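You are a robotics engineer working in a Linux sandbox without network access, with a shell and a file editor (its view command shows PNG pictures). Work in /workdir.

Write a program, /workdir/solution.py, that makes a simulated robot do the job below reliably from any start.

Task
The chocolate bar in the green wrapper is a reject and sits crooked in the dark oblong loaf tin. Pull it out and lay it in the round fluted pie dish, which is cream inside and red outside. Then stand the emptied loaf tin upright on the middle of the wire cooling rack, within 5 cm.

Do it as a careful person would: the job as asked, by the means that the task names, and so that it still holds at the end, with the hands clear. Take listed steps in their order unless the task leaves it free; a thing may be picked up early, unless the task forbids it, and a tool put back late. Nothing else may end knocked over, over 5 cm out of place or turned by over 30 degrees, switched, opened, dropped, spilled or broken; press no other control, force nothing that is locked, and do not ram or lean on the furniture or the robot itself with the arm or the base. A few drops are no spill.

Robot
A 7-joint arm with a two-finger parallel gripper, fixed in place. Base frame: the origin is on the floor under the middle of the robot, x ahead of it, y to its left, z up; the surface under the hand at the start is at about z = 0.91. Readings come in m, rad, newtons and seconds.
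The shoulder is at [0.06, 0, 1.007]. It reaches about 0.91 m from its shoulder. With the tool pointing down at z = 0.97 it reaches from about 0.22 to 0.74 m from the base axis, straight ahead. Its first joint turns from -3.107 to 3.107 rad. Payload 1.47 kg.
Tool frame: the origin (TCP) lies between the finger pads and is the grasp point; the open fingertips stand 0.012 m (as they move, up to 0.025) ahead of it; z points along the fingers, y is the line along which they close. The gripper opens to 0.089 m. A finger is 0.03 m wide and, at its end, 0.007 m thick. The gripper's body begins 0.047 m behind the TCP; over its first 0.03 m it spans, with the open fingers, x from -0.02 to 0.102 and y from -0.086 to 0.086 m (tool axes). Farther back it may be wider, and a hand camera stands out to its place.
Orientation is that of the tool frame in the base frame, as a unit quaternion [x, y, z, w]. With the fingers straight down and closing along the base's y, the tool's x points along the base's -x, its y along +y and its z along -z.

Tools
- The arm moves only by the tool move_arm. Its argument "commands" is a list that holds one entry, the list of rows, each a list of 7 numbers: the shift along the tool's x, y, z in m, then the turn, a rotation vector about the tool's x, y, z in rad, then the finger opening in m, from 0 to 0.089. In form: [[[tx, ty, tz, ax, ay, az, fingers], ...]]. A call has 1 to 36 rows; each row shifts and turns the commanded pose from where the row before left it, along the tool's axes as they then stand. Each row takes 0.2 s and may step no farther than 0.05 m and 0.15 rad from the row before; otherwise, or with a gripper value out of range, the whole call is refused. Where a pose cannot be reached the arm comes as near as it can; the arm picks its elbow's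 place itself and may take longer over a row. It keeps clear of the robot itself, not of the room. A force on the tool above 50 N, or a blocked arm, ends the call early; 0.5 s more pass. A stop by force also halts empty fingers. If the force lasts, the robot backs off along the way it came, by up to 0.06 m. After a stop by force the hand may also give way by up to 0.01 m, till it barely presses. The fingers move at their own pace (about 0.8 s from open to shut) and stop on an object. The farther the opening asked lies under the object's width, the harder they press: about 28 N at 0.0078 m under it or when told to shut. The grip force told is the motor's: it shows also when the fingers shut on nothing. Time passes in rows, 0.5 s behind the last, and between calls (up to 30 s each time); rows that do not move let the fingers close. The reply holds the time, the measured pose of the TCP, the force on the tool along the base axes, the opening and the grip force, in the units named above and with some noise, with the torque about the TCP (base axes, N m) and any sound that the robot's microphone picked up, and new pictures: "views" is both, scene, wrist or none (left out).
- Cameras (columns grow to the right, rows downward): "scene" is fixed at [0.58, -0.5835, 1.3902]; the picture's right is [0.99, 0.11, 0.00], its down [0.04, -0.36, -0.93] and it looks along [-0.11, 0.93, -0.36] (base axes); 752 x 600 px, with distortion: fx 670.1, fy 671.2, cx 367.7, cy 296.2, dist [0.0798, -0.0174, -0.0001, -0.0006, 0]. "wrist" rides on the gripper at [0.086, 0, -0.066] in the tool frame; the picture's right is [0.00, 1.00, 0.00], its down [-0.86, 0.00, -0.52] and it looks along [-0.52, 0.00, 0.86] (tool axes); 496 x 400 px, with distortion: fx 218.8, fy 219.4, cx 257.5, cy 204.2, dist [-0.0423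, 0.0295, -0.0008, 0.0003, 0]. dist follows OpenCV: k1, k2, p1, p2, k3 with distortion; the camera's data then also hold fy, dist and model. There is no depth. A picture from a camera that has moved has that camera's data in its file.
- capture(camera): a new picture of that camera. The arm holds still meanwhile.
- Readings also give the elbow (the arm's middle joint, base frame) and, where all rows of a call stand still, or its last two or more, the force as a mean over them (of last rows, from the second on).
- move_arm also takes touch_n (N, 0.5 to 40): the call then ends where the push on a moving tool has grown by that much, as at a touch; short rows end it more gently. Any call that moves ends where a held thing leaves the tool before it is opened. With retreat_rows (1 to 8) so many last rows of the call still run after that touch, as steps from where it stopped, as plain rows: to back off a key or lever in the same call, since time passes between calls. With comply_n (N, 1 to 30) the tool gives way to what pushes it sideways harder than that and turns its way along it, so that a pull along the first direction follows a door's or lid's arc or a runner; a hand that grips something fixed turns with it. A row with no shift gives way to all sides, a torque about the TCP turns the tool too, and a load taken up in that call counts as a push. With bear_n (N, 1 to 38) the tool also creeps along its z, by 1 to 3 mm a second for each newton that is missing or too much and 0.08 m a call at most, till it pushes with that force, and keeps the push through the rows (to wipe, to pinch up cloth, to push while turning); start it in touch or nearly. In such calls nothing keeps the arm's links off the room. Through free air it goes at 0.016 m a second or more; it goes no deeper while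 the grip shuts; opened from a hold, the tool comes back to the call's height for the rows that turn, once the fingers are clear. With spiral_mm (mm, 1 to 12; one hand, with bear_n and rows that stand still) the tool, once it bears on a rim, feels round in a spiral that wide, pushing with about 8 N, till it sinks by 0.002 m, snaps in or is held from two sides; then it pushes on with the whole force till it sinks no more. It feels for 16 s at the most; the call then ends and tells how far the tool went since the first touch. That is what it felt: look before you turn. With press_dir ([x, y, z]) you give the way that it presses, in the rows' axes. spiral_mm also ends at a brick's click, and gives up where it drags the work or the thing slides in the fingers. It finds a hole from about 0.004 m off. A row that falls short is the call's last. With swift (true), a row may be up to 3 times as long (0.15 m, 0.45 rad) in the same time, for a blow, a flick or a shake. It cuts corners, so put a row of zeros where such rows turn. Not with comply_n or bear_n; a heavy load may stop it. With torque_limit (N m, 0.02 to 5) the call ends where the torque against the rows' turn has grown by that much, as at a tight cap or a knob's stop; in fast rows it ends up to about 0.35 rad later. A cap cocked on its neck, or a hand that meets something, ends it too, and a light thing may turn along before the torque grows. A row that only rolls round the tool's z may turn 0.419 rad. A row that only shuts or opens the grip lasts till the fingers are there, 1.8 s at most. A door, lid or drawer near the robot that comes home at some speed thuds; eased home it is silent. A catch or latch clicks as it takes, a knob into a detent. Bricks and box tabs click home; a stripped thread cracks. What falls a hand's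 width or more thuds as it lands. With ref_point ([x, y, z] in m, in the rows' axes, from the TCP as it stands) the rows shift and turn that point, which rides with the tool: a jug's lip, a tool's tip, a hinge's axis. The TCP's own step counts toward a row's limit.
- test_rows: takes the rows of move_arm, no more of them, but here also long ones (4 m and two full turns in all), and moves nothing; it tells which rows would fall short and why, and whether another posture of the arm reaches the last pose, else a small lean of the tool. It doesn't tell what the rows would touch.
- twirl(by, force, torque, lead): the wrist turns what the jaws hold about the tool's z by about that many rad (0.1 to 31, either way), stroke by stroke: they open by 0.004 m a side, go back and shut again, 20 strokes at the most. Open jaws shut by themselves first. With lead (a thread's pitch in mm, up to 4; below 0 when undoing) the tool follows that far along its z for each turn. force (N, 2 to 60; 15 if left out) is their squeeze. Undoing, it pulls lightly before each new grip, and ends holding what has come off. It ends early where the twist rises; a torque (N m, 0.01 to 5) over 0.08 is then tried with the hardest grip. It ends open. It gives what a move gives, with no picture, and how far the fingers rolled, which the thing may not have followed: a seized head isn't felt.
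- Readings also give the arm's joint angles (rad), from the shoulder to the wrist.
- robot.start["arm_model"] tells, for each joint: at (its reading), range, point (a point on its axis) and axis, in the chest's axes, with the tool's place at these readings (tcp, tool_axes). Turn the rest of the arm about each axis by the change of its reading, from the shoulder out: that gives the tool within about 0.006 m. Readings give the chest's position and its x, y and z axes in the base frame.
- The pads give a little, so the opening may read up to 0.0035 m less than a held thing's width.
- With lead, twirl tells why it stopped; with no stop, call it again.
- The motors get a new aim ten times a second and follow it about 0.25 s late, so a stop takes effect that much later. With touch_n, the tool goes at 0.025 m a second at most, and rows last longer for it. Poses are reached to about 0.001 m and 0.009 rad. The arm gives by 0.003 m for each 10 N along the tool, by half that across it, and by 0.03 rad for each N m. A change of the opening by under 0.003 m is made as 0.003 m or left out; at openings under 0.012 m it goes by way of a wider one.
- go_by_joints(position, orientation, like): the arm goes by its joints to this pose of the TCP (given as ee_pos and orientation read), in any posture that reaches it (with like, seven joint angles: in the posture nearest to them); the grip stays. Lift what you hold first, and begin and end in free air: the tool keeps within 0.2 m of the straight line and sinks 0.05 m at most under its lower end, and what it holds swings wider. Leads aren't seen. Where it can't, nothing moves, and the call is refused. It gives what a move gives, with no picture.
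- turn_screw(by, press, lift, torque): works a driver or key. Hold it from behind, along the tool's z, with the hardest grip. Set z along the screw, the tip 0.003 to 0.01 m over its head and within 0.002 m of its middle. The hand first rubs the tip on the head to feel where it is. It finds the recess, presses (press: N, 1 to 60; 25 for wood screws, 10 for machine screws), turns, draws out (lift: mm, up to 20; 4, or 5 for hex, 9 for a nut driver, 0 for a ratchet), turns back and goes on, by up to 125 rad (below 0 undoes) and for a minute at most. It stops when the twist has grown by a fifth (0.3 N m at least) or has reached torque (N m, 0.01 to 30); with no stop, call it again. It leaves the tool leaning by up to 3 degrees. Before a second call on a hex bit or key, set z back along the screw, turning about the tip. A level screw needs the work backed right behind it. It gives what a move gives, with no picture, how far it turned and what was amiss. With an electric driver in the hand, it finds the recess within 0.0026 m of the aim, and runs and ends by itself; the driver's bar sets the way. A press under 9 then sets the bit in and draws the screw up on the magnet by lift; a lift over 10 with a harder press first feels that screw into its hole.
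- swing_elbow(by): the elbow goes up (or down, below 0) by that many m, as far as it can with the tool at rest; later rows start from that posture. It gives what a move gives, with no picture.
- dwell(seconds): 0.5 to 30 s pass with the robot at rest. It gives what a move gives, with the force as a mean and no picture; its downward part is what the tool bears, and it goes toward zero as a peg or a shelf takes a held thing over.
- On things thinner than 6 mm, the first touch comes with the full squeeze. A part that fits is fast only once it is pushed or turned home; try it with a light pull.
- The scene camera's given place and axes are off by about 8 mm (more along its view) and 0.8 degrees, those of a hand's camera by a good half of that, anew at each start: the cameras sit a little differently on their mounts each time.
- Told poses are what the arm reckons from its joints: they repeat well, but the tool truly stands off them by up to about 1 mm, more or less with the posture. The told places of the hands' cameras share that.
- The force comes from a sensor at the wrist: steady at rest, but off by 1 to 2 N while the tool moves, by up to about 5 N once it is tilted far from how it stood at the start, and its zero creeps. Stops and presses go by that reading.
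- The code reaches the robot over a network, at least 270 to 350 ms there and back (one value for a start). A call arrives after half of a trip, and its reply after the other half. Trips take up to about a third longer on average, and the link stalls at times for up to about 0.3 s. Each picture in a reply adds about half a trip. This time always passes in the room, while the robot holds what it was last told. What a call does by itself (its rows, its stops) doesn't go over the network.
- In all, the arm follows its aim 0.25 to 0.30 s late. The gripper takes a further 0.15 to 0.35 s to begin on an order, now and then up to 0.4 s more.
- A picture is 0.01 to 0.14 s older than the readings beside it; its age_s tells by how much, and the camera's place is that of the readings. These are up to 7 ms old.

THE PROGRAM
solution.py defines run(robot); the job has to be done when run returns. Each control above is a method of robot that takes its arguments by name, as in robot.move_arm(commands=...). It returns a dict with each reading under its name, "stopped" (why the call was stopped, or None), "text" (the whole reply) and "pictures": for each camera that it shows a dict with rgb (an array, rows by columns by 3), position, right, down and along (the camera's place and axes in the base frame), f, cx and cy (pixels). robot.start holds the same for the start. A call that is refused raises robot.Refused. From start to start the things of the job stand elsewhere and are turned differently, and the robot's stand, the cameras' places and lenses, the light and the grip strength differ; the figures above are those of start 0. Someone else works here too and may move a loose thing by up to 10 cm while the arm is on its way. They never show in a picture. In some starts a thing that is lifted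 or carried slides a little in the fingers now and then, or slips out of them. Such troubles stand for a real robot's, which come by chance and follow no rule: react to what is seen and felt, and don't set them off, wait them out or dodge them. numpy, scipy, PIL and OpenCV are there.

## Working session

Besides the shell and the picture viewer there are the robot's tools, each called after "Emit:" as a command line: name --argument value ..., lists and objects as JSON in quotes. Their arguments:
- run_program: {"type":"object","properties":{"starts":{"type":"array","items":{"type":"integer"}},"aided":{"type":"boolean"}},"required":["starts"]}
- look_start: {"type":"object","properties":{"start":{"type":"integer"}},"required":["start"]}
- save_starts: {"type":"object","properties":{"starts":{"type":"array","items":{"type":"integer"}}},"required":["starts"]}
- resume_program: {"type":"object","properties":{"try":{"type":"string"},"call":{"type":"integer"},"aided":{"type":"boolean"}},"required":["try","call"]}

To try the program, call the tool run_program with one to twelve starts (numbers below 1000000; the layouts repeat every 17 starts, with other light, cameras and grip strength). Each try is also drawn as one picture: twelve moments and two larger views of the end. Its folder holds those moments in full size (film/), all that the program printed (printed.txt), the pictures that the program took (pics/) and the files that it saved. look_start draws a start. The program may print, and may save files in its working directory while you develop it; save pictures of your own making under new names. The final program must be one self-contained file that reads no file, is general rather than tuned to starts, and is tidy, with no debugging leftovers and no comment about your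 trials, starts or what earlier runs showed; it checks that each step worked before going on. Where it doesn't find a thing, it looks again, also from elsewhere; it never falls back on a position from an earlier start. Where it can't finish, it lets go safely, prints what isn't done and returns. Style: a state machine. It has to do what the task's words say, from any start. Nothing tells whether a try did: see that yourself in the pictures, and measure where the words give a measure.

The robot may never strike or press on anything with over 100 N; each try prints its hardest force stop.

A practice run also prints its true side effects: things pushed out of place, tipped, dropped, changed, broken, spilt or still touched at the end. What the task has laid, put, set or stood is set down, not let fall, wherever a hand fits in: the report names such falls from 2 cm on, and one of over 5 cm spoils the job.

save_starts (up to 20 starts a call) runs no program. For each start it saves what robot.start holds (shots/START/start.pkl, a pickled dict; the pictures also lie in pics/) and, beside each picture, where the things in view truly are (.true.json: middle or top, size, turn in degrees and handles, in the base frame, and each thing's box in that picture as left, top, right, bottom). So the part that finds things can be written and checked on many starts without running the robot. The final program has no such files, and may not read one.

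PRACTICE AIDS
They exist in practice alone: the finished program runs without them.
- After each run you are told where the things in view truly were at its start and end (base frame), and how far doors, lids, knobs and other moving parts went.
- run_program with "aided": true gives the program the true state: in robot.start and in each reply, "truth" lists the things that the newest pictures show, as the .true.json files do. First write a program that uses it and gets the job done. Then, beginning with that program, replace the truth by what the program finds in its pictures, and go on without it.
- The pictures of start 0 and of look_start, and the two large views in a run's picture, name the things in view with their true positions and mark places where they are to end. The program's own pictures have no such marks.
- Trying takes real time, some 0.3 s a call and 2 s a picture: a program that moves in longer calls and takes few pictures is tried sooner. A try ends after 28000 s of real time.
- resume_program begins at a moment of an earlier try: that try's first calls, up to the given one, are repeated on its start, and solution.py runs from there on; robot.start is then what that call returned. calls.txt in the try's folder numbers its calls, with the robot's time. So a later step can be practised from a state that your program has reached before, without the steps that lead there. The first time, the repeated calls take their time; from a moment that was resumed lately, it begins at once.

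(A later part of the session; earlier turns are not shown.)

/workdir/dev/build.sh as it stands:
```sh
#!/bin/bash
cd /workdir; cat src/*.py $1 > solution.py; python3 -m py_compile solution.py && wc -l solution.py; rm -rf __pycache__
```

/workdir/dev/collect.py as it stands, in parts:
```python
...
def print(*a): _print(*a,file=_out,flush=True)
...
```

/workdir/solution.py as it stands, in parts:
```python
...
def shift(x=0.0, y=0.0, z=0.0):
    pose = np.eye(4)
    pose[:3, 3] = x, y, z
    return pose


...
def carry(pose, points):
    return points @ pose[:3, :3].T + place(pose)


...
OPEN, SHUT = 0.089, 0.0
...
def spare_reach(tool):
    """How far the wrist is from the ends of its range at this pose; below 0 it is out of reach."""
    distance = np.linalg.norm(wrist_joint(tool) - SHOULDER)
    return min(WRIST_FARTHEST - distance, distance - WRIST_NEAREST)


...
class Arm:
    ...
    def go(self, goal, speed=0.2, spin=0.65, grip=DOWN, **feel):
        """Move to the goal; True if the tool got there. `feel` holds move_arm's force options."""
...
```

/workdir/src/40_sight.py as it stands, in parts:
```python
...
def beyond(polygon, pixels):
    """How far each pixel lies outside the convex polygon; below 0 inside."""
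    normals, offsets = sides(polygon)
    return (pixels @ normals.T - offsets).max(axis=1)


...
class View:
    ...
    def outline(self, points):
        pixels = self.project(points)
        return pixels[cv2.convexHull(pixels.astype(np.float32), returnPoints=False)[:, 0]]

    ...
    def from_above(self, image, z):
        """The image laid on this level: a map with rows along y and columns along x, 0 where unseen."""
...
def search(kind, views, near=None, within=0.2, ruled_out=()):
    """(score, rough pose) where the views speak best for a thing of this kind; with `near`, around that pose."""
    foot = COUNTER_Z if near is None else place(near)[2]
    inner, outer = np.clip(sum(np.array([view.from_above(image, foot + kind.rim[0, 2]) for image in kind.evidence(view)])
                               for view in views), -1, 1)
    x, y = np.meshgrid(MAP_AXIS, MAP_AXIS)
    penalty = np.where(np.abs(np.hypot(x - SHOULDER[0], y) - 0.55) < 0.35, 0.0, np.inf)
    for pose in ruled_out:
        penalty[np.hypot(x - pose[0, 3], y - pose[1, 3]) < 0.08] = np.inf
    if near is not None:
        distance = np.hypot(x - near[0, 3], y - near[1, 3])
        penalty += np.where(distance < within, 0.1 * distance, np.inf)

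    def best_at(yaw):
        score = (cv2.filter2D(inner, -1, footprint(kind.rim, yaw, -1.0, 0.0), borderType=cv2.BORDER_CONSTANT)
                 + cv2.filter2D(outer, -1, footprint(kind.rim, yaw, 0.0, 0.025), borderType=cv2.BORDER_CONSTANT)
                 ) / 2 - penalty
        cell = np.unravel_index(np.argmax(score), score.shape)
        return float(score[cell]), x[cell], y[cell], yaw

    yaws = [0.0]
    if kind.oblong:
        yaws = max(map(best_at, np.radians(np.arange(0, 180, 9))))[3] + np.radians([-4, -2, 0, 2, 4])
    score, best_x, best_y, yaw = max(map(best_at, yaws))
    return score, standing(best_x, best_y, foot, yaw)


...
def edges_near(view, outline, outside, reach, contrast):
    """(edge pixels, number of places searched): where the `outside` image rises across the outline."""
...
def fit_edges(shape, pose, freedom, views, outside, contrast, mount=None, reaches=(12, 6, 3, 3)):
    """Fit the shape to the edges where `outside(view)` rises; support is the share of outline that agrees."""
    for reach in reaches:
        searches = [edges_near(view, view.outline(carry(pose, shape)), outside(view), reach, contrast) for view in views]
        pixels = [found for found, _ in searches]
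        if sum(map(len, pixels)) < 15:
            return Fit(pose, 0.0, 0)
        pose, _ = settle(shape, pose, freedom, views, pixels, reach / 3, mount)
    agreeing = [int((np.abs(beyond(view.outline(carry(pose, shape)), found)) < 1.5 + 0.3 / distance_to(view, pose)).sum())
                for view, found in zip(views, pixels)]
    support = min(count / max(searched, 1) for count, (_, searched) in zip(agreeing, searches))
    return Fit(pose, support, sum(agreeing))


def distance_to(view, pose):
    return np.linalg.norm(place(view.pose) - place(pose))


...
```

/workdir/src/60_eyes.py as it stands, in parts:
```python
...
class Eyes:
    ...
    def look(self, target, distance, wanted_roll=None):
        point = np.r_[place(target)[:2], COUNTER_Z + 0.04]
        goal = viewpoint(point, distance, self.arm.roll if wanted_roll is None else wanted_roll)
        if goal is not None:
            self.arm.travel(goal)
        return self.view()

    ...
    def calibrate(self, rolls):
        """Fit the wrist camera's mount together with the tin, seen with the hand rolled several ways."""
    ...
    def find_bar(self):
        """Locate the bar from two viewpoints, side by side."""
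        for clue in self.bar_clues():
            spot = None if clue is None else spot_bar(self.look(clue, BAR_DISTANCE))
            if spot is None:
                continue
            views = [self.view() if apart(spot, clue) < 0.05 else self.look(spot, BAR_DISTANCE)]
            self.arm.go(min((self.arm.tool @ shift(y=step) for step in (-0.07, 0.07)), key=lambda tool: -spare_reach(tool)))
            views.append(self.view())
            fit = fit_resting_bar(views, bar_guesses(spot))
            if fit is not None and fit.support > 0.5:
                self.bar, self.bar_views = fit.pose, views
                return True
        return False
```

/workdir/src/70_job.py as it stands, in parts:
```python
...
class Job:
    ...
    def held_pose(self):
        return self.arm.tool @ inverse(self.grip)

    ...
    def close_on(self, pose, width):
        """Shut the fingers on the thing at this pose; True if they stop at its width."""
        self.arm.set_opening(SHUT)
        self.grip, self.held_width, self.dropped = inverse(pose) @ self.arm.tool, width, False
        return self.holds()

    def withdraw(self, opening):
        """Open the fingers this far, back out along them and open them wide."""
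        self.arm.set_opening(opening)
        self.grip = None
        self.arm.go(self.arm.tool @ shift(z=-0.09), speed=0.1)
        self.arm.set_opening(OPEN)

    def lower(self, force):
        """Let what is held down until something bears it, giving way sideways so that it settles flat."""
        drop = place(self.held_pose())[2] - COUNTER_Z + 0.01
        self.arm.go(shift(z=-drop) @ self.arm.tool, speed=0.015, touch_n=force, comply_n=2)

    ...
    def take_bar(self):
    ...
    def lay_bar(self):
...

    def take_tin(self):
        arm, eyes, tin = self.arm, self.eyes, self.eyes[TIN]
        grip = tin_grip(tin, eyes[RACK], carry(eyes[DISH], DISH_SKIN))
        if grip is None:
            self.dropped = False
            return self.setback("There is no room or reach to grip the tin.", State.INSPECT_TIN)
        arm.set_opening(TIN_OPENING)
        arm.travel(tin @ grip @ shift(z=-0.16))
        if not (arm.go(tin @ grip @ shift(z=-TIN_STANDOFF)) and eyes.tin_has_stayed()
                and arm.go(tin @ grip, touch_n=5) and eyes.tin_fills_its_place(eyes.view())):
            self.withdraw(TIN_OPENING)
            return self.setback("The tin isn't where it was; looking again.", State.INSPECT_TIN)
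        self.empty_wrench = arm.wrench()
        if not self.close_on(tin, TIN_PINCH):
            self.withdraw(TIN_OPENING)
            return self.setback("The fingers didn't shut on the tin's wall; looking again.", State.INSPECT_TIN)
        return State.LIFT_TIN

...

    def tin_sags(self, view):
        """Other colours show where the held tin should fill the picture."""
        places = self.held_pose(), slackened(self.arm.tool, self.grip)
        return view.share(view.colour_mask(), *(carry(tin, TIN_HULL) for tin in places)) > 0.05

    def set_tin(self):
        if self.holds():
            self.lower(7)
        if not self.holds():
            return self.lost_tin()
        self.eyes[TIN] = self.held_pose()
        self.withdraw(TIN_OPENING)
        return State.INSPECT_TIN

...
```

Emit:
run_program --starts '[190,178,175,172,177,183]'

```text
start 190: the program ran to its end; ended at 231 s after 121 calls; force stops 0; side effects: none; picture: runs/018_start190/film.png
truly, at the start (base frame, m): chocolate bar middle [0.34, 0.381, 0.964], turned -45.0 degrees; pie dish top [0.16, 0.55, 0.917], turned -134.0 degrees; loaf tin middle [0.325, 0.396, 0.945], turned 45.0 degrees; rack top [0.573, 0.234, 0.928], turned -45.0 degrees; pie dish middle [0.16, 0.55, 0.932], turned -134.0 degrees; cooker oven dial middle [-0.102, 0.594, 0.857], turned to 0.0 degrees (shut 0.0, open 260.0); cooker-side drawer middle [0.195, 0.52, 0.771], slid to 0.0 (shut 0.0, open 0.38)
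truly, at the end (base frame, m): chocolate bar middle [0.162, 0.55, 0.924], turned -25.0 degrees; pie dish top [0.16, 0.55, 0.917], turned -134.0 degrees; loaf tin middle [0.325, 0.396, 0.945], turned 45.0 degrees; rack top [0.573, 0.234, 0.928], turned -45.0 degrees; pie dish middle [0.16, 0.55, 0.932], turned -134.0 degrees; cooker-side drawer middle [0.195, 0.52, 0.771], slid to 0.0 (shut 0.0, open 0.38)
truly, parts that move: cooker oven dial turns from 0 (shut) to 260 (open) degrees: 0 at the start, 0 to 0 on the way, 0 at the end; cooker-side drawer slides from 0 (shut) to 380 (open) mm: 0 at the start, 0 to 0 on the way, 0 at the end; corner drawer slides from 0 (shut) to 380 (open) mm: 0 at the start, 0 to 0 on the way, 0 at the end; cooker front right knob turns from 180 (shut) to 0 (open) degrees: 180 at the start, 180 to 180 on the way, 180 at the end; cooker back right knob turns from 180 (shut) to 0 (open) degrees: 180 at the start, 180 to 180 on the way, 180 at the end
STRESS 0.077; laying it down to look again.
STRESS 0.103; laying it down to look again.
The bar slipped out of the fingers; looking for it.
Not done: the chocolate bar isn't known to lie in the pie dish.
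Not done: the loaf tin isn't known to stand on the middle of the rack.

start 178: the program ran to its end; ended at 268 s after 142 calls; force stops 0; side effects: none; picture: runs/018_start178/film.png
truly, at the start (base frame, m): chocolate bar middle [0.465, -0.022, 0.964], turned -90.0 degrees; pie dish top [0.51, 0.258, 0.917], turned 0.0 degrees; loaf tin middle [0.467, 0.0, 0.945], turned 0.0 degrees; rack top [0.429, -0.239, 0.928], turned -1.0 degrees; cooling rack middle [0.429, -0.239, 0.919], turned -1.0 degrees
truly, at the end (base frame, m): chocolate bar middle [0.511, 0.258, 0.924], turned -90.0 degrees; pie dish top [0.51, 0.258, 0.917], turned 0.0 degrees; loaf tin middle [0.467, 0.0, 0.945], turned 0.0 degrees; rack top [0.429, -0.239, 0.928], turned -1.0 degrees; pie dish middle [0.51, 0.258, 0.932], turned 0.0 degrees; cooker-side drawer middle [0.455, 0.18, 0.771], slid to 0.0 (shut 0.0, open 0.38); cooker oven dial middle [0.298, 0.442, 0.857], turned to 0.0 degrees (shut 0.0, open 260.0)
truly, parts that move: cooker-side drawer slides from 0 (shut) to 380 (open) mm: 0 at the start, 0 to 0 on the way, 0 at the end; cooker oven dial turns from 0 (shut) to 260 (open) degrees: 0 at the start, 0 to 0 on the way, 0 at the end; cooker front right knob turns from 180 (shut) to 0 (open) degrees: 180 at the start, 180 to 180 on the way, 180 at the end; cooker back right knob turns from 180 (shut) to 0 (open) degrees: 180 at the start, 180 to 180 on the way, 180 at the end
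The bar slipped out of the fingers; looking for it.
STRESS 0.053; laying it down to look again.
STRESS 0.120; laying it down to look again.
The bar slipped out of the fingers; looking for it.
Not done: the chocolate bar isn't known to lie in the pie dish.
Not done: the loaf tin isn't known to stand on the middle of the rack.

start 175: the program ran to its end; ended at 203 s after 98 calls; force stops 0; side effects: none; picture: runs/018_start175/film.png
truly, at the start (base frame, m): chocolate bar middle [0.452, -0.411, 0.964], turned -135.0 degrees; pie dish top [0.608, -0.185, 0.917], turned -122.0 degrees; loaf tin middle [0.467, -0.396, 0.945], turned -45.0 degrees; rack top [0.253, -0.557, 0.928], turned 134.0 degrees; pie dish middle [0.608, -0.185, 0.932], turned -122.0 degrees; cooling rack middle [0.253, -0.557, 0.919], turned 134.0 degrees
truly, at the end (base frame, m): chocolate bar middle [0.608, -0.186, 0.924], turned -124.0 degrees; pie dish top [0.608, -0.185, 0.917], turned -122.0 degrees; loaf tin middle [0.467, -0.396, 0.945], turned -45.0 degrees; pie dish middle [0.608, -0.185, 0.932], turned -122.0 degrees; cooker-side drawer middle [0.591, -0.266, 0.771], slid to 0.0 (shut 0.0, open 0.38); cooker oven dial middle [0.665, 0.031, 0.857], turned to 0.0 degrees (shut 0.0, open 260.0); cooker front right knob middle [0.758, 0.124, 0.857], turned to 180.0 degrees (shut 180.0, open 0.0)
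truly, parts that move: cooker-side drawer slides from 0 (shut) to 380 (open) mm: 0 at the start, 0 to 0 on the way, 0 at the end; corner drawer slides from 0 (shut) to 380 (open) mm: 0 at the start, 0 to 0 on the way, 0 at the end; cooker oven dial turns from 0 (shut) to 260 (open) degrees: 0 at the start, 0 to 0 on the way, 0 at the end; cooker front right knob turns from 180 (shut) to 0 (open) degrees: 180 at the start, 180 to 180 on the way, 180 at the end
STRESS 0.073; laying it down to look again.
STRESS 0.084; laying it down to look again.
Not done: the chocolate bar isn't known to lie in the pie dish.
Not done: the loaf tin isn't known to stand on the middle of the rack.

start 172: the program ran to its end; ended at 200 s after 100 calls; force stops 0; side effects: none; picture: runs/018_start172/film.png
truly, at the start (base frame, m): chocolate bar middle [0.352, 0.568, 0.964], turned -132.0 degrees; pie dish top [0.081, 0.528, 0.917], turned 46.0 degrees; loaf tin middle [0.367, 0.584, 0.945], turned -42.0 degrees; rack top [0.635, 0.236, 0.928], turned 134.0 degrees; pie dish middle [0.081, 0.528, 0.933], turned 46.0 degrees
truly, at the end (base frame, m): chocolate bar middle [0.081, 0.528, 0.924], turned -152.0 degrees; pie dish top [0.082, 0.527, 0.917], turned 46.0 degrees; loaf tin middle [0.367, 0.584, 0.945], turned -42.0 degrees; rack top [0.635, 0.236, 0.928], turned 134.0 degrees; pie dish middle [0.082, 0.527, 0.933], turned 46.0 degrees; cooker-side drawer middle [0.195, 0.52, 0.771], slid to 0.0 (shut 0.0, open 0.38)
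truly, parts that move: cooker-side drawer slides from 0 (shut) to 380 (open) mm: 0 at the start, 0 to 0 on the way, 0 at the end; cooker oven dial turns from 0 (shut) to 260 (open) degrees: 0 at the start, 0 to 0 on the way, 0 at the end; corner drawer slides from 0 (shut) to 380 (open) mm: 0 at the start, 0 to 0 on the way, 0 at the end; cooker front right knob turns from 180 (shut) to 0 (open) degrees: 180 at the start, 180 to 180 on the way, 180 at the end; cooker back right knob turns from 180 (shut) to 0 (open) degrees: 180 at the start, 180 to 180 on the way, 180 at the end
STRESS 0.109; laying it down to look again.
STRESS 0.057; laying it down to look again.
Not done: the chocolate bar isn't known to lie in the pie dish.
Not done: the loaf tin isn't known to stand on the middle of the rack.

start 177: the program ran to its end; ended at 274 s after 148 calls; force stops 0; side effects: none; picture: runs/018_start177/film.png
truly, at the start (base frame, m): chocolate bar middle [0.305, 0.416, 0.964], turned -45.0 degrees; pie dish top [0.16, 0.631, 0.917], turned -47.0 degrees; loaf tin middle [0.29, 0.431, 0.945], turned 45.0 degrees; rack top [0.622, 0.258, 0.928], turned 128.0 degrees; pie dish middle [0.16, 0.631, 0.932], turned -47.0 degrees; cooker-side drawer middle [0.159, 0.555, 0.771], slid to 0.0 (shut 0.0, open 0.38)
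truly, at the end (base frame, m): chocolate bar middle [0.16, 0.631, 0.924], turned -24.0 degrees; pie dish top [0.16, 0.631, 0.917], turned -47.0 degrees; loaf tin middle [0.29, 0.431, 0.945], turned 45.0 degrees; pie dish middle [0.16, 0.631, 0.932], turned -47.0 degrees
truly, parts that move: cooker-side drawer slides from 0 (shut) to 380 (open) mm: 0 at the start, 0 to 0 on the way, 0 at the end; corner drawer slides from 0 (shut) to 380 (open) mm: 0 at the start, 0 to 0 on the way, 0 at the end; cooker oven dial turns from 0 (shut) to 260 (open) degrees: 0 at the start, 0 to 0 on the way, 0 at the end; cooker front right knob turns from 180 (shut) to 0 (open) degrees: 180 at the start, 180 to 180 on the way, 180 at the end
The bar slipped out of the fingers; looking for it.
STRESS 0.110; laying it down to look again.
STRESS 0.052; laying it down to look again.
The bar slipped out of the fingers; looking for it.
Not done: the chocolate bar isn't known to lie in the pie dish.
Not done: the loaf tin isn't known to stand on the middle of the rack.

start 183: the program ran to its end; ended at 201 s after 114 calls; force stops 0; side effects: chocolate bar was let fall 3 cm into its place; picture: runs/018_start183/film.png
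truly, at the start (base frame, m): chocolate bar middle [0.421, 0.404, 0.964], turned -55.0 degrees; pie dish top [0.299, 0.646, 0.917], turned 136.0 degrees; loaf tin middle [0.409, 0.422, 0.945], turned 35.0 degrees; rack top [0.677, 0.19, 0.928], turned -43.0 degrees
truly, at the end (base frame, m): chocolate bar middle [0.277, 0.635, 0.924], turned -63.0 degrees; pie dish top [0.299, 0.646, 0.917], turned 136.0 degrees; loaf tin middle [0.675, 0.194, 0.963], turned -43.0 degrees; pie dish middle [0.299, 0.646, 0.932], turned 136.0 degrees
truly, parts that move: cooker oven dial turns from 0 (shut) to 260 (open) degrees: 0 at the start, 0 to 0 on the way, 0 at the end; cooker front right knob turns from 180 (shut) to 0 (open) degrees: 180 at the start, 180 to 180 on the way, 180 at the end; microwave power dial turns from -60 (shut) to 60 (open) degrees: 60 at the start, 60 to 60 on the way, 60 at the end; microwave timer dial turns from 0 (shut) to 270 (open) degrees: 0 at the start, 0 to 0 on the way, 0 at the end
STRESS 0.079; laying it down to look again.
There is no room or reach to grip the bar.
Done: the bar lies in the dish and the tin stands on the middle of the rack.
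```

```bash
cd /workdir && cp src/70_job.py dev/70_job_debug.py.txt && sed -i '/DEBUG(/d' src/70_job.py && dev/build.sh && grep -n "DEBUG\|STRESS\|open(\|pickle\|truth" solution.py; awk 'length>120{print FILENAME": "FNR": "length}' src/*.py; python3 - <<'E'
import ast,re
src=open('/workdir/solution.py').read(); t=ast.parse(src)
names=set()
for n in ast.walk(t):
    if isinstance(n,(ast.FunctionDef,ast.ClassDef)): names.add(n.name)
for n in t.body:
    if isinstance(n,ast.Assign):
        for x in ast.walk(n.targets[0]):
            if isinstance(x,ast.Name): names.add(x.id)
print('once only:',sorted(n for n in names if len(re.findall(r'\b'+n+r'\b',src))<2))
E
python3 -m pyflakes solution.py 2>&1 | head
```

```text
1322 solution.py
src/40_sight.py: 175: 121
src/40_sight.py: 294: 121
src/40_sight.py: 299: 122
src/60_eyes.py: 129: 124
once only: ['__getitem__', '__setitem__', 'carry_bar', 'carry_tin', 'give_up', 'inspect_bar', 'inspect_tin', 'lay_bar', 'lift_tin', 'seek_dish', 'set_tin', 'take_bar', 'take_tin']
python3.13: No module named pyflakes
```

```bash
cd /workdir && sed -n '/^class Job/,$p' src/70_job.py | sed -n '1,215p'
```

```text
class Job:
    """The state machine: each state is the method of its name and returns the next state."""

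    def __init__(self, robot):
        self.robot = robot
        self.arm = Arm(robot)
        self.eyes = Eyes(self.arm)
        self.visits = Counter()
        self.grip = None            # the tool's pose in the frame of what it holds
        self.held_width = None
        self.empty_wrench = None
        self.missed_grips = []
        self.dropped = False        # what was last held fell, so it has to be set down anew
        self.bar_done = self.tin_done = False

    def run(self):
        state = State.SURVEY
        while state is not State.DONE:
            self.visits[state] += 1
            if self.visits[state] > MAX_VISITS:
                state = State.GIVE_UP
            try:
                state = getattr(self, state.name.lower())()
            except self.robot.Refused as refusal:
                print(f"The robot refused a call: {refusal}")
                state = State.DONE if state is State.GIVE_UP else State.GIVE_UP
        if not self.bar_done:
            print("Not done: the chocolate bar isn't known to lie in the pie dish.")
        if not self.tin_done:
            print("Not done: the loaf tin isn't known to stand on the middle of the rack.")
        if self.bar_done and self.tin_done:
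            print("Done: the bar lies in the dish and the tin stands on the middle of the rack.")

    # Helpers

    @staticmethod
    def setback(what, state):
        print(what)
        return state

    def holds(self):
        return self.grip is not None and abs(self.arm.width - self.held_width) < 0.005

    def held_pose(self):
        return self.arm.tool @ inverse(self.grip)

    def past_bar(self, view):
        """The view without the part that the held bar covers."""
        view.hide(carry(self.held_pose(), BAR_HULL), 12)
        return view

    def close_on(self, pose, width):
        """Shut the fingers on the thing at this pose; True if they stop at its width."""
        self.arm.set_opening(SHUT)
        self.grip, self.held_width, self.dropped = inverse(pose) @ self.arm.tool, width, False
        return self.holds()

    def withdraw(self, opening):
        """Open the fingers this far, back out along them and open them wide."""
        self.arm.set_opening(opening)
        self.grip = None
        self.arm.go(self.arm.tool @ shift(z=-0.09), speed=0.1)
        self.arm.set_opening(OPEN)

    def lower(self, force):
        """Let what is held down until something bears it, giving way sideways so that it settles flat."""
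        drop = place(self.held_pose())[2] - COUNTER_Z + 0.01
        self.arm.go(shift(z=-drop) @ self.arm.tool, speed=0.015, touch_n=force, comply_n=2)

    def lay_bar_aside(self, why):
        self.lower(4)
        self.eyes.bar = self.held_pose()
        self.withdraw(OPEN)
        return self.setback(f"{why}; laying it down to look again.", State.INSPECT_BAR)

    def lost_bar(self):
        self.eyes.bar, self.dropped = self.held_pose(), True
        self.withdraw(OPEN)
        return self.setback("The bar slipped out of the fingers; looking for it.", State.INSPECT_BAR)

    def lost_tin(self):
        self.eyes[TIN], self.dropped = standing(*place(self.held_pose())[:2], COUNTER_Z, 0.0), True
        self.withdraw(TIN_OPENING)
        return self.setback("The tin slipped out of the fingers; looking for it.", State.INSPECT_TIN)

    # States

    def survey(self):
        """Get a rough idea of where everything is."""
        self.arm.set_opening(OPEN)
        views = self.eyes.survey(SURVEYS[0])
        for kind in (TIN, DISH, RACK):
            self.eyes[kind] = search(kind, views)[1]
        self.eyes.bar = next((spot for spot in map(spot_bar, views) if spot is not None), None)
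        return State.CALIBRATE

    def calibrate(self):
        if not self.eyes.find(TIN):
            return self.setback("The loaf tin wasn't found.", State.GIVE_UP)
        rolls = (1 if self.arm.roll > 0 else -1) * np.array([1.8, 0.3, -1.2])
        if not self.eyes.calibrate(rolls):
            return self.setback("The views of the tin disagree; taking them again.", State.CALIBRATE)
        return State.INSPECT_BAR

    def inspect_bar(self):
        """See whether the bar lies in the dish, and otherwise where it is to be taken from."""
        eyes = self.eyes
        self.bar_done = False
        if not eyes.find(DISH):
            return self.setback("The pie dish wasn't found.", State.GIVE_UP)
        if not eyes.find_bar():
            return self.setback("The chocolate bar wasn't found.", State.GIVE_UP)
        self.bar_done = (apart(eyes.bar, eyes[DISH]) < 0.05 and tilt(eyes.bar) < 0.3
                         and place(eyes.bar)[2] < COUNTER_Z + DISH_HEIGHT and not self.dropped)
        if self.bar_done:
            return State.DONE if self.tin_done else State.INSPECT_TIN
        self.tin_done = False
        return State.TAKE_BAR if eyes.find(TIN) else self.setback("The loaf tin wasn't found.", State.GIVE_UP)

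    def take_bar(self):
        arm, eyes = self.arm, self.eyes
        obstacles = np.vstack([carry(eyes[TIN], TIN_SKIN), carry(eyes[DISH], DISH_SKIN)])
        choice = bar_grip(eyes.bar, eyes[DISH], obstacles, self.missed_grips)
        if choice is None:
            self.dropped = False
            return self.setback("There is no room or reach to grip the bar.", State.INSPECT_BAR)
        grip, opening = choice
        arm.set_opening(opening)
        arm.travel(eyes.bar @ grip @ shift(z=-0.15))
        arm.go(eyes.bar @ grip @ shift(z=-BAR_STANDOFF))
        fit = fit_resting_bar(eyes.bar_views + [eyes.view()], [eyes.bar])
        if fit is None or fit.support < 0.4 or apart(fit.pose, eyes.bar) > 0.008:
            self.withdraw(opening)
            return self.setback("The bar isn't where it was; looking again.", State.INSPECT_BAR)
        bar = eyes.bar = fit.pose
        arm.go(bar @ grip @ shift(z=-0.05), speed=0.08)
        if not (self.reach_round(bar, grip) and self.close_on(bar, BAR_WIDTH)):
            self.missed_grips.append(bar @ grip)
            self.withdraw(opening)
            return self.setback("The fingers didn't get round the bar; looking again.", State.INSPECT_BAR)
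        return State.CARRY_BAR

    def reach_round(self, bar, grip):
        """Bring the open fingers down beside the bar; where it lies flat, feel for what it lies on."""
        arm, tool = self.arm, bar @ grip
        if not lies_low(bar):
            return arm.go(tool, touch_n=4) or straddles(arm.tool, bar)
        arm.go(tool @ shift(z=-0.015), touch_n=4)
        floor = tool @ shift(z=0.012)
        if not arm.reply["stopped"]:
            arm.go(floor, speed=0.008, touch_n=4)
        if difference(arm.tool, tool)[2] > 0.002:
            return False
        if difference(arm.tool, floor)[2] > 0.002:
            arm.go(arm.tool @ shift(z=fingertip(arm.width) - fingertip(BAR_WIDTH) - 0.001), speed=0.02)
        return True

    def carry_bar(self):
        """Lift the bar clear, bring it level over the dish and see that the dish is under it."""
        arm, eyes = self.arm, self.eyes
        bar, goal = self.held_pose(), bar_in_dish(eyes[DISH], self.grip, arm.roll)[1]
        past_tin = min(apart(eyes[TIN], shift(*point)) for point in np.linspace(place(bar), place(goal), 10)) < 0.25
        level = 0.025 + (place(eyes[TIN])[2] + TIN_HEIGHT if past_tin else COUNTER_Z + DISH_HEIGHT)
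        arm.go(shift(z=max(level - carry(bar, BAR_HULL)[:, 2].min(), 0)) @ arm.tool, speed=0.06)
        if not self.holds():
            return self.lost_bar()
        height = max(level - place(goal)[2] + BAR_THICKNESS, BAR_LIFT)
        arrived = arm.go(shift(z=height) @ goal @ self.grip, speed=0.12, spin=0.5, grip=self.grip)
        if not self.holds():
            return self.lost_bar()
        view = eyes.view()
        fit = fit_bar([view], [self.held_pose()], IN_HAND)
        if fit is not None and fit.support > 0.5 and tilt(fit.pose) > 0.25 and arrived:
            self.grip = inverse(fit.pose) @ arm.tool
            return self.setback("The bar has turned in the fingers; levelling it.", State.CARRY_BAR)
        if apart(self.held_pose(), eyes[DISH]) > BAR_TOLERANCE:
            return self.lay_bar_aside("The bar can't be brought over the dish with this grip")
        view = self.past_bar(view)
        if fit_dish(eyes[DISH], [view]).support < 0.35 or not eyes.dish_fills_its_place(view):
            return self.setback("The dish isn't seen under the bar; looking for it.", State.SEEK_DISH)
        return State.LAY_BAR

    def seek_dish(self):
        """Rock the hand over the dish's last place, to see past the bar on both sides."""
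        arm, eyes = self.arm, self.eyes
        arm.rise(FREE_AIR_Z)
        bar, views = self.held_pose(), []
        for bank in (-0.35, 0.35, 0.0):
            tool = bar @ turn(x=bank) @ self.grip
            if bank == 0 or spare_reach(tool) > 0:
                arm.go(tool, spin=0.5, grip=self.grip)
                views.append(self.past_bar(eyes.view()))
        if not self.holds():
            return self.lost_bar()
        fit = fit_glimpsed_dish(eyes[DISH], views)
        if fit.support < 0.55:
            return self.lay_bar_aside("The dish can't be seen past the bar")
        eyes[DISH] = fit.pose
        return State.CARRY_BAR if apart(bar, fit.pose) > BAR_TOLERANCE else State.LAY_BAR

    def lay_bar(self):
        arm, eyes = self.arm, self.eyes
        goal = bar_in_dish(eyes[DISH], self.grip, arm.roll)[1]
        arm.go(shift(z=0.06) @ goal @ self.grip, speed=0.08, grip=self.grip)
        if self.holds() and not eyes.dish_fills_its_place(self.past_bar(eyes.view())):
            return self.setback("The dish isn't seen under the bar; looking for it.", State.SEEK_DISH)
        if self.holds():
            self.lower(4)
        if not self.holds():
            return self.lost_bar()
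        eyes.bar = self.held_pose()
        if place(eyes.bar)[2] - place(goal)[2] > 0.03:
            return self.setback("The bar met something above the dish's floor; looking again.", State.CARRY_BAR)
        self.withdraw(OPEN)
        return State.INSPECT_BAR
```

```bash
cd /workdir && python3 - <<'E'
def sub(f,a,b,n=1):
    s=open(f).read(); assert s.count(a)>=1,(f,a); open(f,'w').write(s.replace(a,b,n))
sub('src/40_sight.py','''    inner, outer = np.clip(sum(np.array([view.from_above(image, foot + kind.rim[0, 2]) for image in kind.evidence(view)])
                               for view in views), -1, 1)
''','''    maps = [[view.from_above(image, foot + kind.rim[0, 2]) for image in kind.evidence(view)] for view in views]
    inner, outer = np.clip(np.sum(maps, axis=0), -1, 1)
''')
sub('src/40_sight.py','''        searches = [edges_near(view, view.outline(carry(pose, shape)), outside(view), reach, contrast) for view in views]
''','''        points = carry(pose, shape)
        searches = [edges_near(view, view.outline(points), outside(view), reach, contrast) for view in views]
''')
sub('src/40_sight.py','''    agreeing = [int((np.abs(beyond(view.outline(carry(pose, shape)), found)) < 1.5 + 0.3 / distance_to(view, pose)).sum())
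                for view, found in zip(views, pixels)]
''','''    agreeing = [np.sum(np.abs(beyond(view.outline(carry(pose, shape)), found)) < 1.5 + 0.3 / distance_to(view, pose))
                for view, found in zip(views, pixels)]
''')
sub('src/60_eyes.py','''            self.arm.go(min((self.arm.tool @ shift(y=step) for step in (-0.07, 0.07)), key=lambda tool: -spare_reach(tool)))
''','''            self.arm.go(max((self.arm.tool @ shift(y=step) for step in (-0.07, 0.07)), key=spare_reach))
''')
f='src/70_job.py'
sub(f,'''            except self.robot.Refused as refusal:
                print(f"The robot refused a call: {refusal}")
''','''            except (self.robot.Refused, ValueError, cv2.error) as trouble:
                print(f"{state.name} can't go on: {trouble}")
''')
sub(f,'''        self.missed_grips = []
        self.dropped = False        # what was last held fell, so it has to be set down anew
''','''        self.missed_grips = []      # the tool's poses where it failed to grip the bar
        self.dropped = False        # what was last held may have fallen, so it has to be set down anew
''')
sub(f,'''        self.lower(4)
        self.eyes.bar = self.held_pose()
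        self.withdraw(OPEN)
''','''        self.lower(4)
        self.eyes.bar, self.dropped = self.held_pose(), True
        self.withdraw(OPEN)
''')
sub(f,'''    def calibrate(self):
''','''    def calibrate(self):
        """Measure how the wrist camera sits on its mount."""
''')
sub(f,'''    def take_bar(self):
''','''    def take_bar(self):
        """Grip the bar across its width, after a last close look."""
''')
sub(f,'''    def lay_bar(self):
''','''    def lay_bar(self):
        """Let the bar down until the dish's floor bears it, and only then let go."""
''')
sub(f,'''    def take_tin(self):
''','''    def take_tin(self):
        """Pinch the middle of a long wall, after a last close look."""
''')
sub(f,'''    def set_tin(self):
''','''    def set_tin(self):
        """Let the tin down until it stands, and only then let go."""
''')
# helpers belong with the helpers, not among the states
s=open(f).read()
a=s.index('    def reach_round'); b=s.index('    def carry_bar'); rr=s[a:b]; s=s[:a]+s[b:]
a=s.index('    def tin_sags'); b=s.index('    def set_tin'); ts=s[a:b]; s=s[:a]+s[b:]
s=s.replace('    def close_on(',ts+rr+'    def close_on(',1)
open(f,'w').write(s)
E
dev/build.sh; awk 'length>120{print FILENAME": "FNR": "length}' solution.py; grep -n "^# [A-Z]" solution.py; sed -n '/def inspect_tin/,$p' solution.py; md5sum solution.py
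```

```text
1328 solution.py
17:# Geometry
120:# The things of the job. The bar's origin is its middle, the others' the middle of their foot;
158:# The arm and its hand
356:# Seeing
505:# Coarse search: evidence for a thing is laid on the level of its rim, and its footprint is slid over it.
581:# Fine fits: a shape's outline is drawn onto edges in the pictures.
735:# Choosing poses. A grip is the tool's pose in the frame of the thing that it holds.
860:# Finding things with the wrist camera
995:# The job
    def inspect_tin(self):
        """See whether the tin stands on the rack's middle; if so, the bar gets a last look."""
        eyes = self.eyes
        for kind in (RACK, TIN):
            if not eyes.find(kind):
                return self.setback(f"The {kind.name} wasn't found.", State.GIVE_UP)
        self.tin_done = apart(eyes[TIN], eyes[RACK]) < TIN_TOLERANCE and not self.dropped
        return State.INSPECT_BAR if self.tin_done else State.TAKE_TIN

    def take_tin(self):
        """Pinch the middle of a long wall, after a last close look."""
        arm, eyes, tin = self.arm, self.eyes, self.eyes[TIN]
        grip = tin_grip(tin, eyes[RACK], carry(eyes[DISH], DISH_SKIN))
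        if grip is None:
            self.dropped = False
            return self.setback("There is no room or reach to grip the tin.", State.INSPECT_TIN)
        arm.set_opening(TIN_OPENING)
        arm.travel(tin @ grip @ shift(z=-0.16))
        if not (arm.go(tin @ grip @ shift(z=-TIN_STANDOFF)) and eyes.tin_has_stayed()
                and arm.go(tin @ grip, touch_n=5) and eyes.tin_fills_its_place(eyes.view())):
            self.withdraw(TIN_OPENING)
            return self.setback("The tin isn't where it was; looking again.", State.INSPECT_TIN)
        self.empty_wrench = arm.wrench()
        if not self.close_on(tin, TIN_PINCH):
            self.withdraw(TIN_OPENING)
            return self.setback("The fingers didn't shut on the tin's wall; looking again.", State.INSPECT_TIN)
        return State.LIFT_TIN

    def lift_tin(self):
        """Lift the tin and feel that the hand bears its weight where its middle should be."""
        arm = self.arm
        arm.go(shift(z=COUNTER_Z + TIN_LIFT - place(self.held_pose())[2]) @ arm.tool, speed=0.05)
        force, torque = arm.wrench() - self.empty_wrench
        if not self.holds():
            return self.lost_tin()
        tin, weight = self.held_pose(), -force[2]
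        bearing = place(arm.tool) + np.cross(torque, UP) / max(weight, 1.0)
        if weight < 2.5 or abs((bearing - place(tin)) @ tin[:3, 0]) > 0.04:
            return self.setback("The tin doesn't hang by its middle; setting it down.", State.SET_TIN)
        return State.CARRY_TIN

    def carry_tin(self):
        """Take the tin over the rack in short stages; if it sags or touches, to the nearer end of the way."""
        arm, eyes = self.arm, self.eyes
        goal = shift(z=TIN_LIFT - RACK_HEIGHT) @ tin_on_rack(eyes[RACK], self.grip, arm.roll)[1] @ self.grip
        way = arm.way_to(goal, self.grip)
        stages = int(max(apart(self.held_pose(), eyes[RACK]) / 0.05, abs(roll(goal) - arm.roll) / 0.4)) + 1
        forces = [arm.wrench()[0]]
        for part in np.linspace(0, 1, stages + 1):
            if part > 0:
                arm.go(way(part), speed=0.1, spin=0.4, grip=self.grip)
            view = eyes.view()
            forces.append(arm.wrench()[0])
            if not self.holds():
                return self.lost_tin()
            if self.tin_sags(view) or np.linalg.norm(forces[-1] - forces[-2]) > 2.0:
                if 0 < part < 1:
                    arm.go(shift(z=0.04) @ arm.tool, speed=0.05)
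                    arm.go(shift(z=0.04) @ way(round(part)), speed=0.08, spin=0.4, grip=self.grip)
                return self.setback("The tin doesn't hang level and free; setting it down.", State.SET_TIN)
        return State.SET_TIN

    def set_tin(self):
        """Let the tin down until it stands, and only then let go."""
        if self.holds():
            self.lower(7)
        if not self.holds():
            return self.lost_tin()
        self.eyes[TIN] = self.held_pose()
        self.withdraw(TIN_OPENING)
        return State.INSPECT_TIN

    def give_up(self):
        """Set down whatever is held and take the hand clear."""
        if self.holds():
            self.lower(5)
        if self.grip is not None:
            self.withdraw(min(self.held_width + 0.035, OPEN))
        self.arm.rise(FREE_AIR_Z)
        return State.DONE


def run(robot):
    Job(robot).run()
9ec342d599d0068f858037323b0a8d07  solution.py
```

Emit:
run_program --starts '[204,205,206,207,208,209,210,211,212]'

```text
start 204: the program ran to its end; ended at 176 s after 102 calls; force stops 0; side effects: none; picture: runs/019_start204/film.png
truly, at the start (base frame, m): chocolate bar middle [0.293, 0.373, 0.964], turned 130.0 degrees; loaf tin middle [0.307, 0.357, 0.945], turned -140.0 degrees; rack top [0.636, 0.243, 0.928], turned -42.0 degrees; cooling rack middle [0.636, 0.243, 0.919], turned -42.0 degrees
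truly, at the end (base frame, m): chocolate bar middle [0.246, 0.681, 0.924], turned -135.0 degrees; pie dish top [0.246, 0.68, 0.917], turned 138.0 degrees; loaf tin middle [0.632, 0.243, 0.963], turned 137.0 degrees; pie dish middle [0.246, 0.68, 0.932], turned 138.0 degrees; cooker-side drawer middle [0.195, 0.52, 0.771], slid to 0.0 (shut 0.0, open 0.38)
truly, parts that move: corner drawer slides from 0 (shut) to 380 (open) mm: 0 at the start, 0 to 0 on the way, 0 at the end; cooker-side drawer slides from 0 (shut) to 380 (open) mm: 0 at the start, 0 to 0 on the way, 0 at the end; cooker oven dial turns from 0 (shut) to 260 (open) degrees: 0 at the start, 0 to 0 on the way, 0 at the end; cooker front right knob turns from 180 (shut) to 0 (open) degrees: 180 at the start, 180 to 180 on the way, 180 at the end
Done: the bar lies in the dish and the tin stands on the middle of the rack.

start 205: the program ran to its end; ended at 209 s after 114 calls; force stops 0; side effects: none; picture: runs/019_start205/film.png
truly, at the start (base frame, m): chocolate bar middle [0.591, 0.525, 0.919], turned -137.0 degrees; pie dish top [0.678, 0.216, 0.917], turned -176.0 degrees; loaf tin middle [0.37, 0.056, 0.945], turned -97.0 degrees; rack top [0.575, -0.308, 0.928], turned -89.0 degrees; cooker oven dial middle [0.298, 0.442, 0.857], turned to 0.0 degrees (shut 0.0, open 260.0); cooker front right knob middle [0.298, 0.573, 0.857], turned to 180.0 degrees (shut 180.0, open 0.0)
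truly, at the end (base frame, m): chocolate bar middle [0.679, 0.215, 0.924], turned -161.0 degrees; pie dish top [0.678, 0.216, 0.917], turned -176.0 degrees; loaf tin middle [0.577, -0.306, 0.963], turned 92.0 degrees; pie dish middle [0.678, 0.216, 0.932], turned -176.0 degrees; cooker-side drawer middle [0.456, 0.18, 0.771], slid to 0.0 (shut 0.0, open 0.38)
truly, parts that move: cooker oven dial turns from 0 (shut) to 260 (open) degrees: 0 at the start, 0 to 0 on the way, 0 at the end; cooker front right knob turns from 180 (shut) to 0 (open) degrees: 180 at the start, 180 to 180 on the way, 180 at the end; cooker-side drawer slides from 0 (shut) to 380 (open) mm: 0 at the start, 0 to 0 on the way, 0 at the end; corner drawer slides from 0 (shut) to 380 (open) mm: 0 at the start, 0 to 0 on the way, 0 at the end; cooker back right knob turns from 180 (shut) to 0 (open) degrees: 180 at the start, 180 to 180 on the way, 180 at the end; microwave timer dial turns from 0 (shut) to 270 (open) degrees: 0 at the start, 0 to 0 on the way, 0 at the end; microwave power dial turns from -60 (shut) to 60 (open) degrees: 60 at the start, 60 to 60 on the way, 60 at the end
Done: the bar lies in the dish and the tin stands on the middle of the rack.

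start 206: the program ran to its end; ended at 229 s after 130 calls; force stops 0; side effects: none; picture: runs/019_start206/film.png
truly, at the start (base frame, m): chocolate bar middle [0.353, 0.567, 0.964], turned -132.0 degrees; pie dish top [0.081, 0.528, 0.917], turned 46.0 degrees; loaf tin middle [0.367, 0.583, 0.945], turned -42.0 degrees; rack top [0.635, 0.236, 0.928], turned 134.0 degrees; pie dish middle [0.081, 0.528, 0.933], turned 46.0 degrees
truly, at the end (base frame, m): chocolate bar middle [0.081, 0.528, 0.924], turned -137.0 degrees; pie dish top [0.082, 0.527, 0.917], turned 46.0 degrees; loaf tin middle [0.636, 0.235, 0.963], turned -45.0 degrees; pie dish middle [0.082, 0.527, 0.933], turned 46.0 degrees; cooker-side drawer middle [0.195, 0.52, 0.771], slid to 0.0 (shut 0.0, open 0.38); cooker oven dial middle [-0.102, 0.594, 0.857], turned to 0.0 degrees (shut 0.0, open 260.0)
truly, parts that move: cooker-side drawer slides from 0 (shut) to 380 (open) mm: 0 at the start, 0 to 0 on the way, 0 at the end; cooker oven dial turns from 0 (shut) to 260 (open) degrees: 0 at the start, 0 to 0 on the way, 0 at the end; corner drawer slides from 0 (shut) to 380 (open) mm: 0 at the start, 0 to 0 on the way, 0 at the end; cooker front right knob turns from 180 (shut) to 0 (open) degrees: 180 at the start, 180 to 180 on the way, 180 at the end; microwave power dial turns from -60 (shut) to 60 (open) degrees: 60 at the start, 60 to 60 on the way, 60 at the end; microwave timer dial turns from 0 (shut) to 270 (open) degrees: 0 at the start, 0 to 0 on the way, 0 at the end
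The tin isn't where it was; looking again.
Done: the bar lies in the dish and the tin stands on the middle of the rack.

start 207: the program ran to its end; ended at 208 s after 114 calls; force stops 0; side effects: none; picture: runs/019_start207/film.png
truly, at the start (base frame, m): chocolate bar middle [0.34, 0.381, 0.964], turned -45.0 degrees; pie dish top [0.16, 0.55, 0.917], turned -134.0 degrees; loaf tin middle [0.325, 0.396, 0.945], turned 45.0 degrees; rack top [0.573, 0.234, 0.928], turned -45.0 degrees; pie dish middle [0.16, 0.55, 0.932], turned -134.0 degrees; cooling rack middle [0.573, 0.234, 0.919], turned -45.0 degrees
truly, at the end (base frame, m): chocolate bar middle [0.16, 0.551, 0.924], turned -40.0 degrees; pie dish top [0.16, 0.55, 0.917], turned -134.0 degrees; loaf tin middle [0.572, 0.235, 0.963], turned -46.0 degrees; pie dish middle [0.16, 0.55, 0.932], turned -134.0 degrees; cooker oven dial middle [-0.102, 0.594, 0.857], turned to 0.0 degrees (shut 0.0, open 260.0); cooker front right knob middle [-0.195, 0.687, 0.857], turned to 180.0 degrees (shut 180.0, open 0.0)
truly, parts that move: corner drawer slides from 0 (shut) to 380 (open) mm: 0 at the start, 0 to 0 on the way, 0 at the end; cooker oven dial turns from 0 (shut) to 260 (open) degrees: 0 at the start, 0 to 0 on the way, 0 at the end; cooker front right knob turns from 180 (shut) to 0 (open) degrees: 180 at the start, 180 to 180 on the way, 180 at the end
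The tin isn't where it was; looking again.
Done: the bar lies in the dish and the tin stands on the middle of the rack.

start 208: the program ran to its end; ended at 192 s after 107 calls; force stops 0; side effects: none; picture: runs/019_start208/film.png
truly, at the start (base frame, m): chocolate bar middle [0.45, 0.234, 0.964], turned -54.0 degrees; pie dish top [0.23, 0.593, 0.917], turned 146.0 degrees; loaf tin middle [0.438, 0.251, 0.945], turned 36.0 degrees; rack top [0.776, 0.105, 0.928], turned -39.0 degrees
truly, at the end (base frame, m): chocolate bar middle [0.231, 0.592, 0.924], turned -32.0 degrees; pie dish top [0.23, 0.593, 0.917], turned 146.0 degrees; loaf tin middle [0.775, 0.11, 0.963], turned -40.0 degrees; pie dish middle [0.23, 0.593, 0.932], turned 146.0 degrees; cooker-side drawer middle [0.23, 0.485, 0.771], slid to 0.0 (shut 0.0, open 0.38); cooker oven dial middle [-0.066, 0.559, 0.857], turned to 0.0 degrees (shut 0.0, open 260.0)
truly, parts that move: corner drawer slides from 0 (shut) to 380 (open) mm: 0 at the start, 0 to 0 on the way, 0 at the end; cooker oven dial turns from 0 (shut) to 260 (open) degrees: 0 at the start, 0 to 0 on the way, 0 at the end; cooker-side drawer slides from 0 (shut) to 380 (open) mm: 0 at the start, 0 to 0 on the way, 0 at the end; cooker front right knob turns from 180 (shut) to 0 (open) degrees: 180 at the start, 180 to 180 on the way, 180 at the end; microwave power dial turns from -60 (shut) to 60 (open) degrees: 60 at the start, 60 to 60 on the way, 60 at the end; microwave timer dial turns from 0 (shut) to 270 (open) degrees: 0 at the start, 0 to 0 on the way, 0 at the end; microwave door turns from 0 (shut) to 92 (open) degrees: 0 at the start, 0 to 0 on the way, 0 at the end; scoop lever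 turns from 0 (shut) to 8 (open) degrees: -0 at the start, -0 to -0 on the way, -0 at the end
Done: the bar lies in the dish and the tin stands on the middle of the rack.

start 209: the program ran to its end; ended at 248 s after 141 calls; force stops 0; side effects: none; picture: runs/019_start209/film.png
truly, at the start (base frame, m): chocolate bar middle [0.452, -0.411, 0.964], turned -135.0 degrees; pie dish top [0.608, -0.185, 0.917], turned -122.0 degrees; loaf tin middle [0.467, -0.396, 0.945], turned -45.0 degrees; rack top [0.253, -0.557, 0.928], turned 134.0 degrees; cooling rack middle [0.253, -0.557, 0.919], turned 134.0 degrees; corner drawer middle [0.333, -0.523, 0.77], slid to 0.0 (shut 0.0, open 0.38); batter bowl middle [-0.13, -0.663, 0.978], turned -111.0 degrees
truly, at the end (base frame, m): chocolate bar middle [0.611, -0.184, 0.924], turned -124.0 degrees; pie dish top [0.608, -0.185, 0.917], turned -122.0 degrees; loaf tin middle [0.253, -0.562, 0.963], turned -45.0 degrees; pie dish middle [0.608, -0.185, 0.932], turned -122.0 degrees; cooker oven dial middle [0.665, 0.031, 0.857], turned to 0.0 degrees (shut 0.0, open 260.0); cooker-side drawer middle [0.591, -0.265, 0.771], slid to 0.0 (shut 0.0, open 0.38); cooker front right knob middle [0.758, 0.124, 0.857], turned to 180.0 degrees (shut 180.0, open 0.0)
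truly, parts that move: corner drawer slides from 0 (shut) to 380 (open) mm: 0 at the start, 0 to 0 on the way, 0 at the end; cooker-side drawer slides from 0 (shut) to 380 (open) mm: 0 at the start, 0 to 0 on the way, 0 at the end; cooker oven dial turns from 0 (shut) to 260 (open) degrees: 0 at the start, 0 to 0 on the way, 0 at the end; cooker front right knob turns from 180 (shut) to 0 (open) degrees: 180 at the start, 180 to 180 on the way, 180 at the end
The bar slipped out of the fingers; looking for it.
The tin doesn't hang by its middle; setting it down.
Done: the bar lies in the dish and the tin stands on the middle of the rack.

start 210: the program ran to its end; ended at 186 s after 99 calls; force stops 0; side effects: none; picture: runs/019_start210/film.png
truly, at the start (base frame, m): chocolate bar middle [0.34, 0.381, 0.964], turned -45.0 degrees; pie dish top [0.277, 0.679, 0.917], turned 58.0 degrees; loaf tin middle [0.325, 0.396, 0.945], turned 45.0 degrees; rack top [0.573, 0.233, 0.928], turned -45.0 degrees; cooling rack middle [0.573, 0.233, 0.919], turned -45.0 degrees
truly, at the end (base frame, m): chocolate bar middle [0.279, 0.68, 0.924], turned -93.0 degrees; pie dish top [0.277, 0.679, 0.917], turned 58.0 degrees; loaf tin middle [0.572, 0.236, 0.963], turned -45.0 degrees; pie dish middle [0.277, 0.679, 0.932], turned 58.0 degrees; cooker-side drawer middle [0.195, 0.52, 0.771], slid to 0.0 (shut 0.0, open 0.38); cooker oven dial middle [-0.102, 0.594, 0.857], turned to 0.0 degrees (shut 0.0, open 260.0)
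truly, parts that move: corner drawer slides from 0 (shut) to 380 (open) mm: 0 at the start, 0 to 0 on the way, 0 at the end; cooker-side drawer slides from 0 (shut) to 380 (open) mm: 0 at the start, 0 to 0 on the way, 0 at the end; cooker oven dial turns from 0 (shut) to 260 (open) degrees: 0 at the start, 0 to 0 on the way, 0 at the end
Done: the bar lies in the dish and the tin stands on the middle of the rack.

start 211: the program ran to its end; ended at 188 s after 107 calls; force stops 0; side effects: none; picture: runs/019_start211/film.png
truly, at the start (base frame, m): chocolate bar middle [0.305, 0.416, 0.964], turned -45.0 degrees; pie dish top [0.16, 0.631, 0.917], turned -47.0 degrees; loaf tin middle [0.29, 0.431, 0.945], turned 45.0 degrees; rack top [0.622, 0.257, 0.928], turned 128.0 degrees; cooling rack middle [0.622, 0.257, 0.919], turned 128.0 degrees; corner drawer middle [0.417, 0.297, 0.77], slid to 0.0 (shut 0.0, open 0.38)
truly, at the end (base frame, m): chocolate bar middle [0.162, 0.631, 0.924], turned -39.0 degrees; pie dish top [0.16, 0.631, 0.917], turned -47.0 degrees; loaf tin middle [0.628, 0.256, 0.963], turned -53.0 degrees; pie dish middle [0.16, 0.631, 0.932], turned -47.0 degrees; cooker-side drawer middle [0.159, 0.555, 0.771], slid to 0.0 (shut 0.0, open 0.38)
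truly, parts that move: corner drawer slides from 0 (shut) to 380 (open) mm: 0 at the start, 0 to 0 on the way, 0 at the end; microwave power dial turns from -60 (shut) to 60 (open) degrees: 60 at the start, 60 to 60 on the way, 60 at the end; microwave timer dial turns from 0 (shut) to 270 (open) degrees: 0 at the start, 0 to 0 on the way, 0 at the end; cooker-side drawer slides from 0 (shut) to 380 (open) mm: 0 at the start, 0 to 0 on the way, 0 at the end; cooker oven dial turns from 0 (shut) to 260 (open) degrees: 0 at the start, 0 to 0 on the way, 0 at the end; cooker front right knob turns from 180 (shut) to 0 (open) degrees: 180 at the start, 180 to 180 on the way, 180 at the end
Done: the bar lies in the dish and the tin stands on the middle of the rack.

start 212: the program ran to its end; ended at 227 s after 122 calls; force stops 0; side effects: none; picture: runs/019_start212/film.png
truly, at the start (base frame, m): chocolate bar middle [0.473, -0.026, 0.964], turned -87.0 degrees; pie dish top [0.51, 0.258, 0.917], turned 0.0 degrees; loaf tin middle [0.472, -0.005, 0.945], turned 3.0 degrees; rack top [0.429, -0.239, 0.928], turned -1.0 degrees; cooling rack middle [0.429, -0.239, 0.919], turned -1.0 degrees; pie dish middle [0.51, 0.258, 0.932], turned 0.0 degrees
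truly, at the end (base frame, m): chocolate bar middle [0.512, 0.257, 0.924], turned -75.0 degrees; pie dish top [0.51, 0.258, 0.917], turned 0.0 degrees; loaf tin middle [0.435, -0.24, 0.963], turned -2.0 degrees; pie dish middle [0.51, 0.258, 0.932], turned 0.0 degrees; cooker-side drawer middle [0.456, 0.18, 0.771], slid to 0.0 (shut 0.0, open 0.38); cooker oven dial middle [0.298, 0.442, 0.857], turned to 0.0 degrees (shut 0.0, open 260.0)
truly, parts that move: cooker oven dial turns from 0 (shut) to 260 (open) degrees: 0 at the start, 0 to 0 on the way, 0 at the end; cooker-side drawer slides from 0 (shut) to 380 (open) mm: 0 at the start, 0 to 0 on the way, 0 at the end; cooker front right knob turns from 180 (shut) to 0 (open) degrees: 180 at the start, 180 to 180 on the way, 180 at the end; microwave timer dial turns from 0 (shut) to 270 (open) degrees: 0 at the start, 0 to 0 on the way, 0 at the end; microwave power dial turns from -60 (shut) to 60 (open) degrees: 60 at the start, 60 to 60 on the way, 60 at the end
Done: the bar lies in the dish and the tin stands on the middle of the rack.
```

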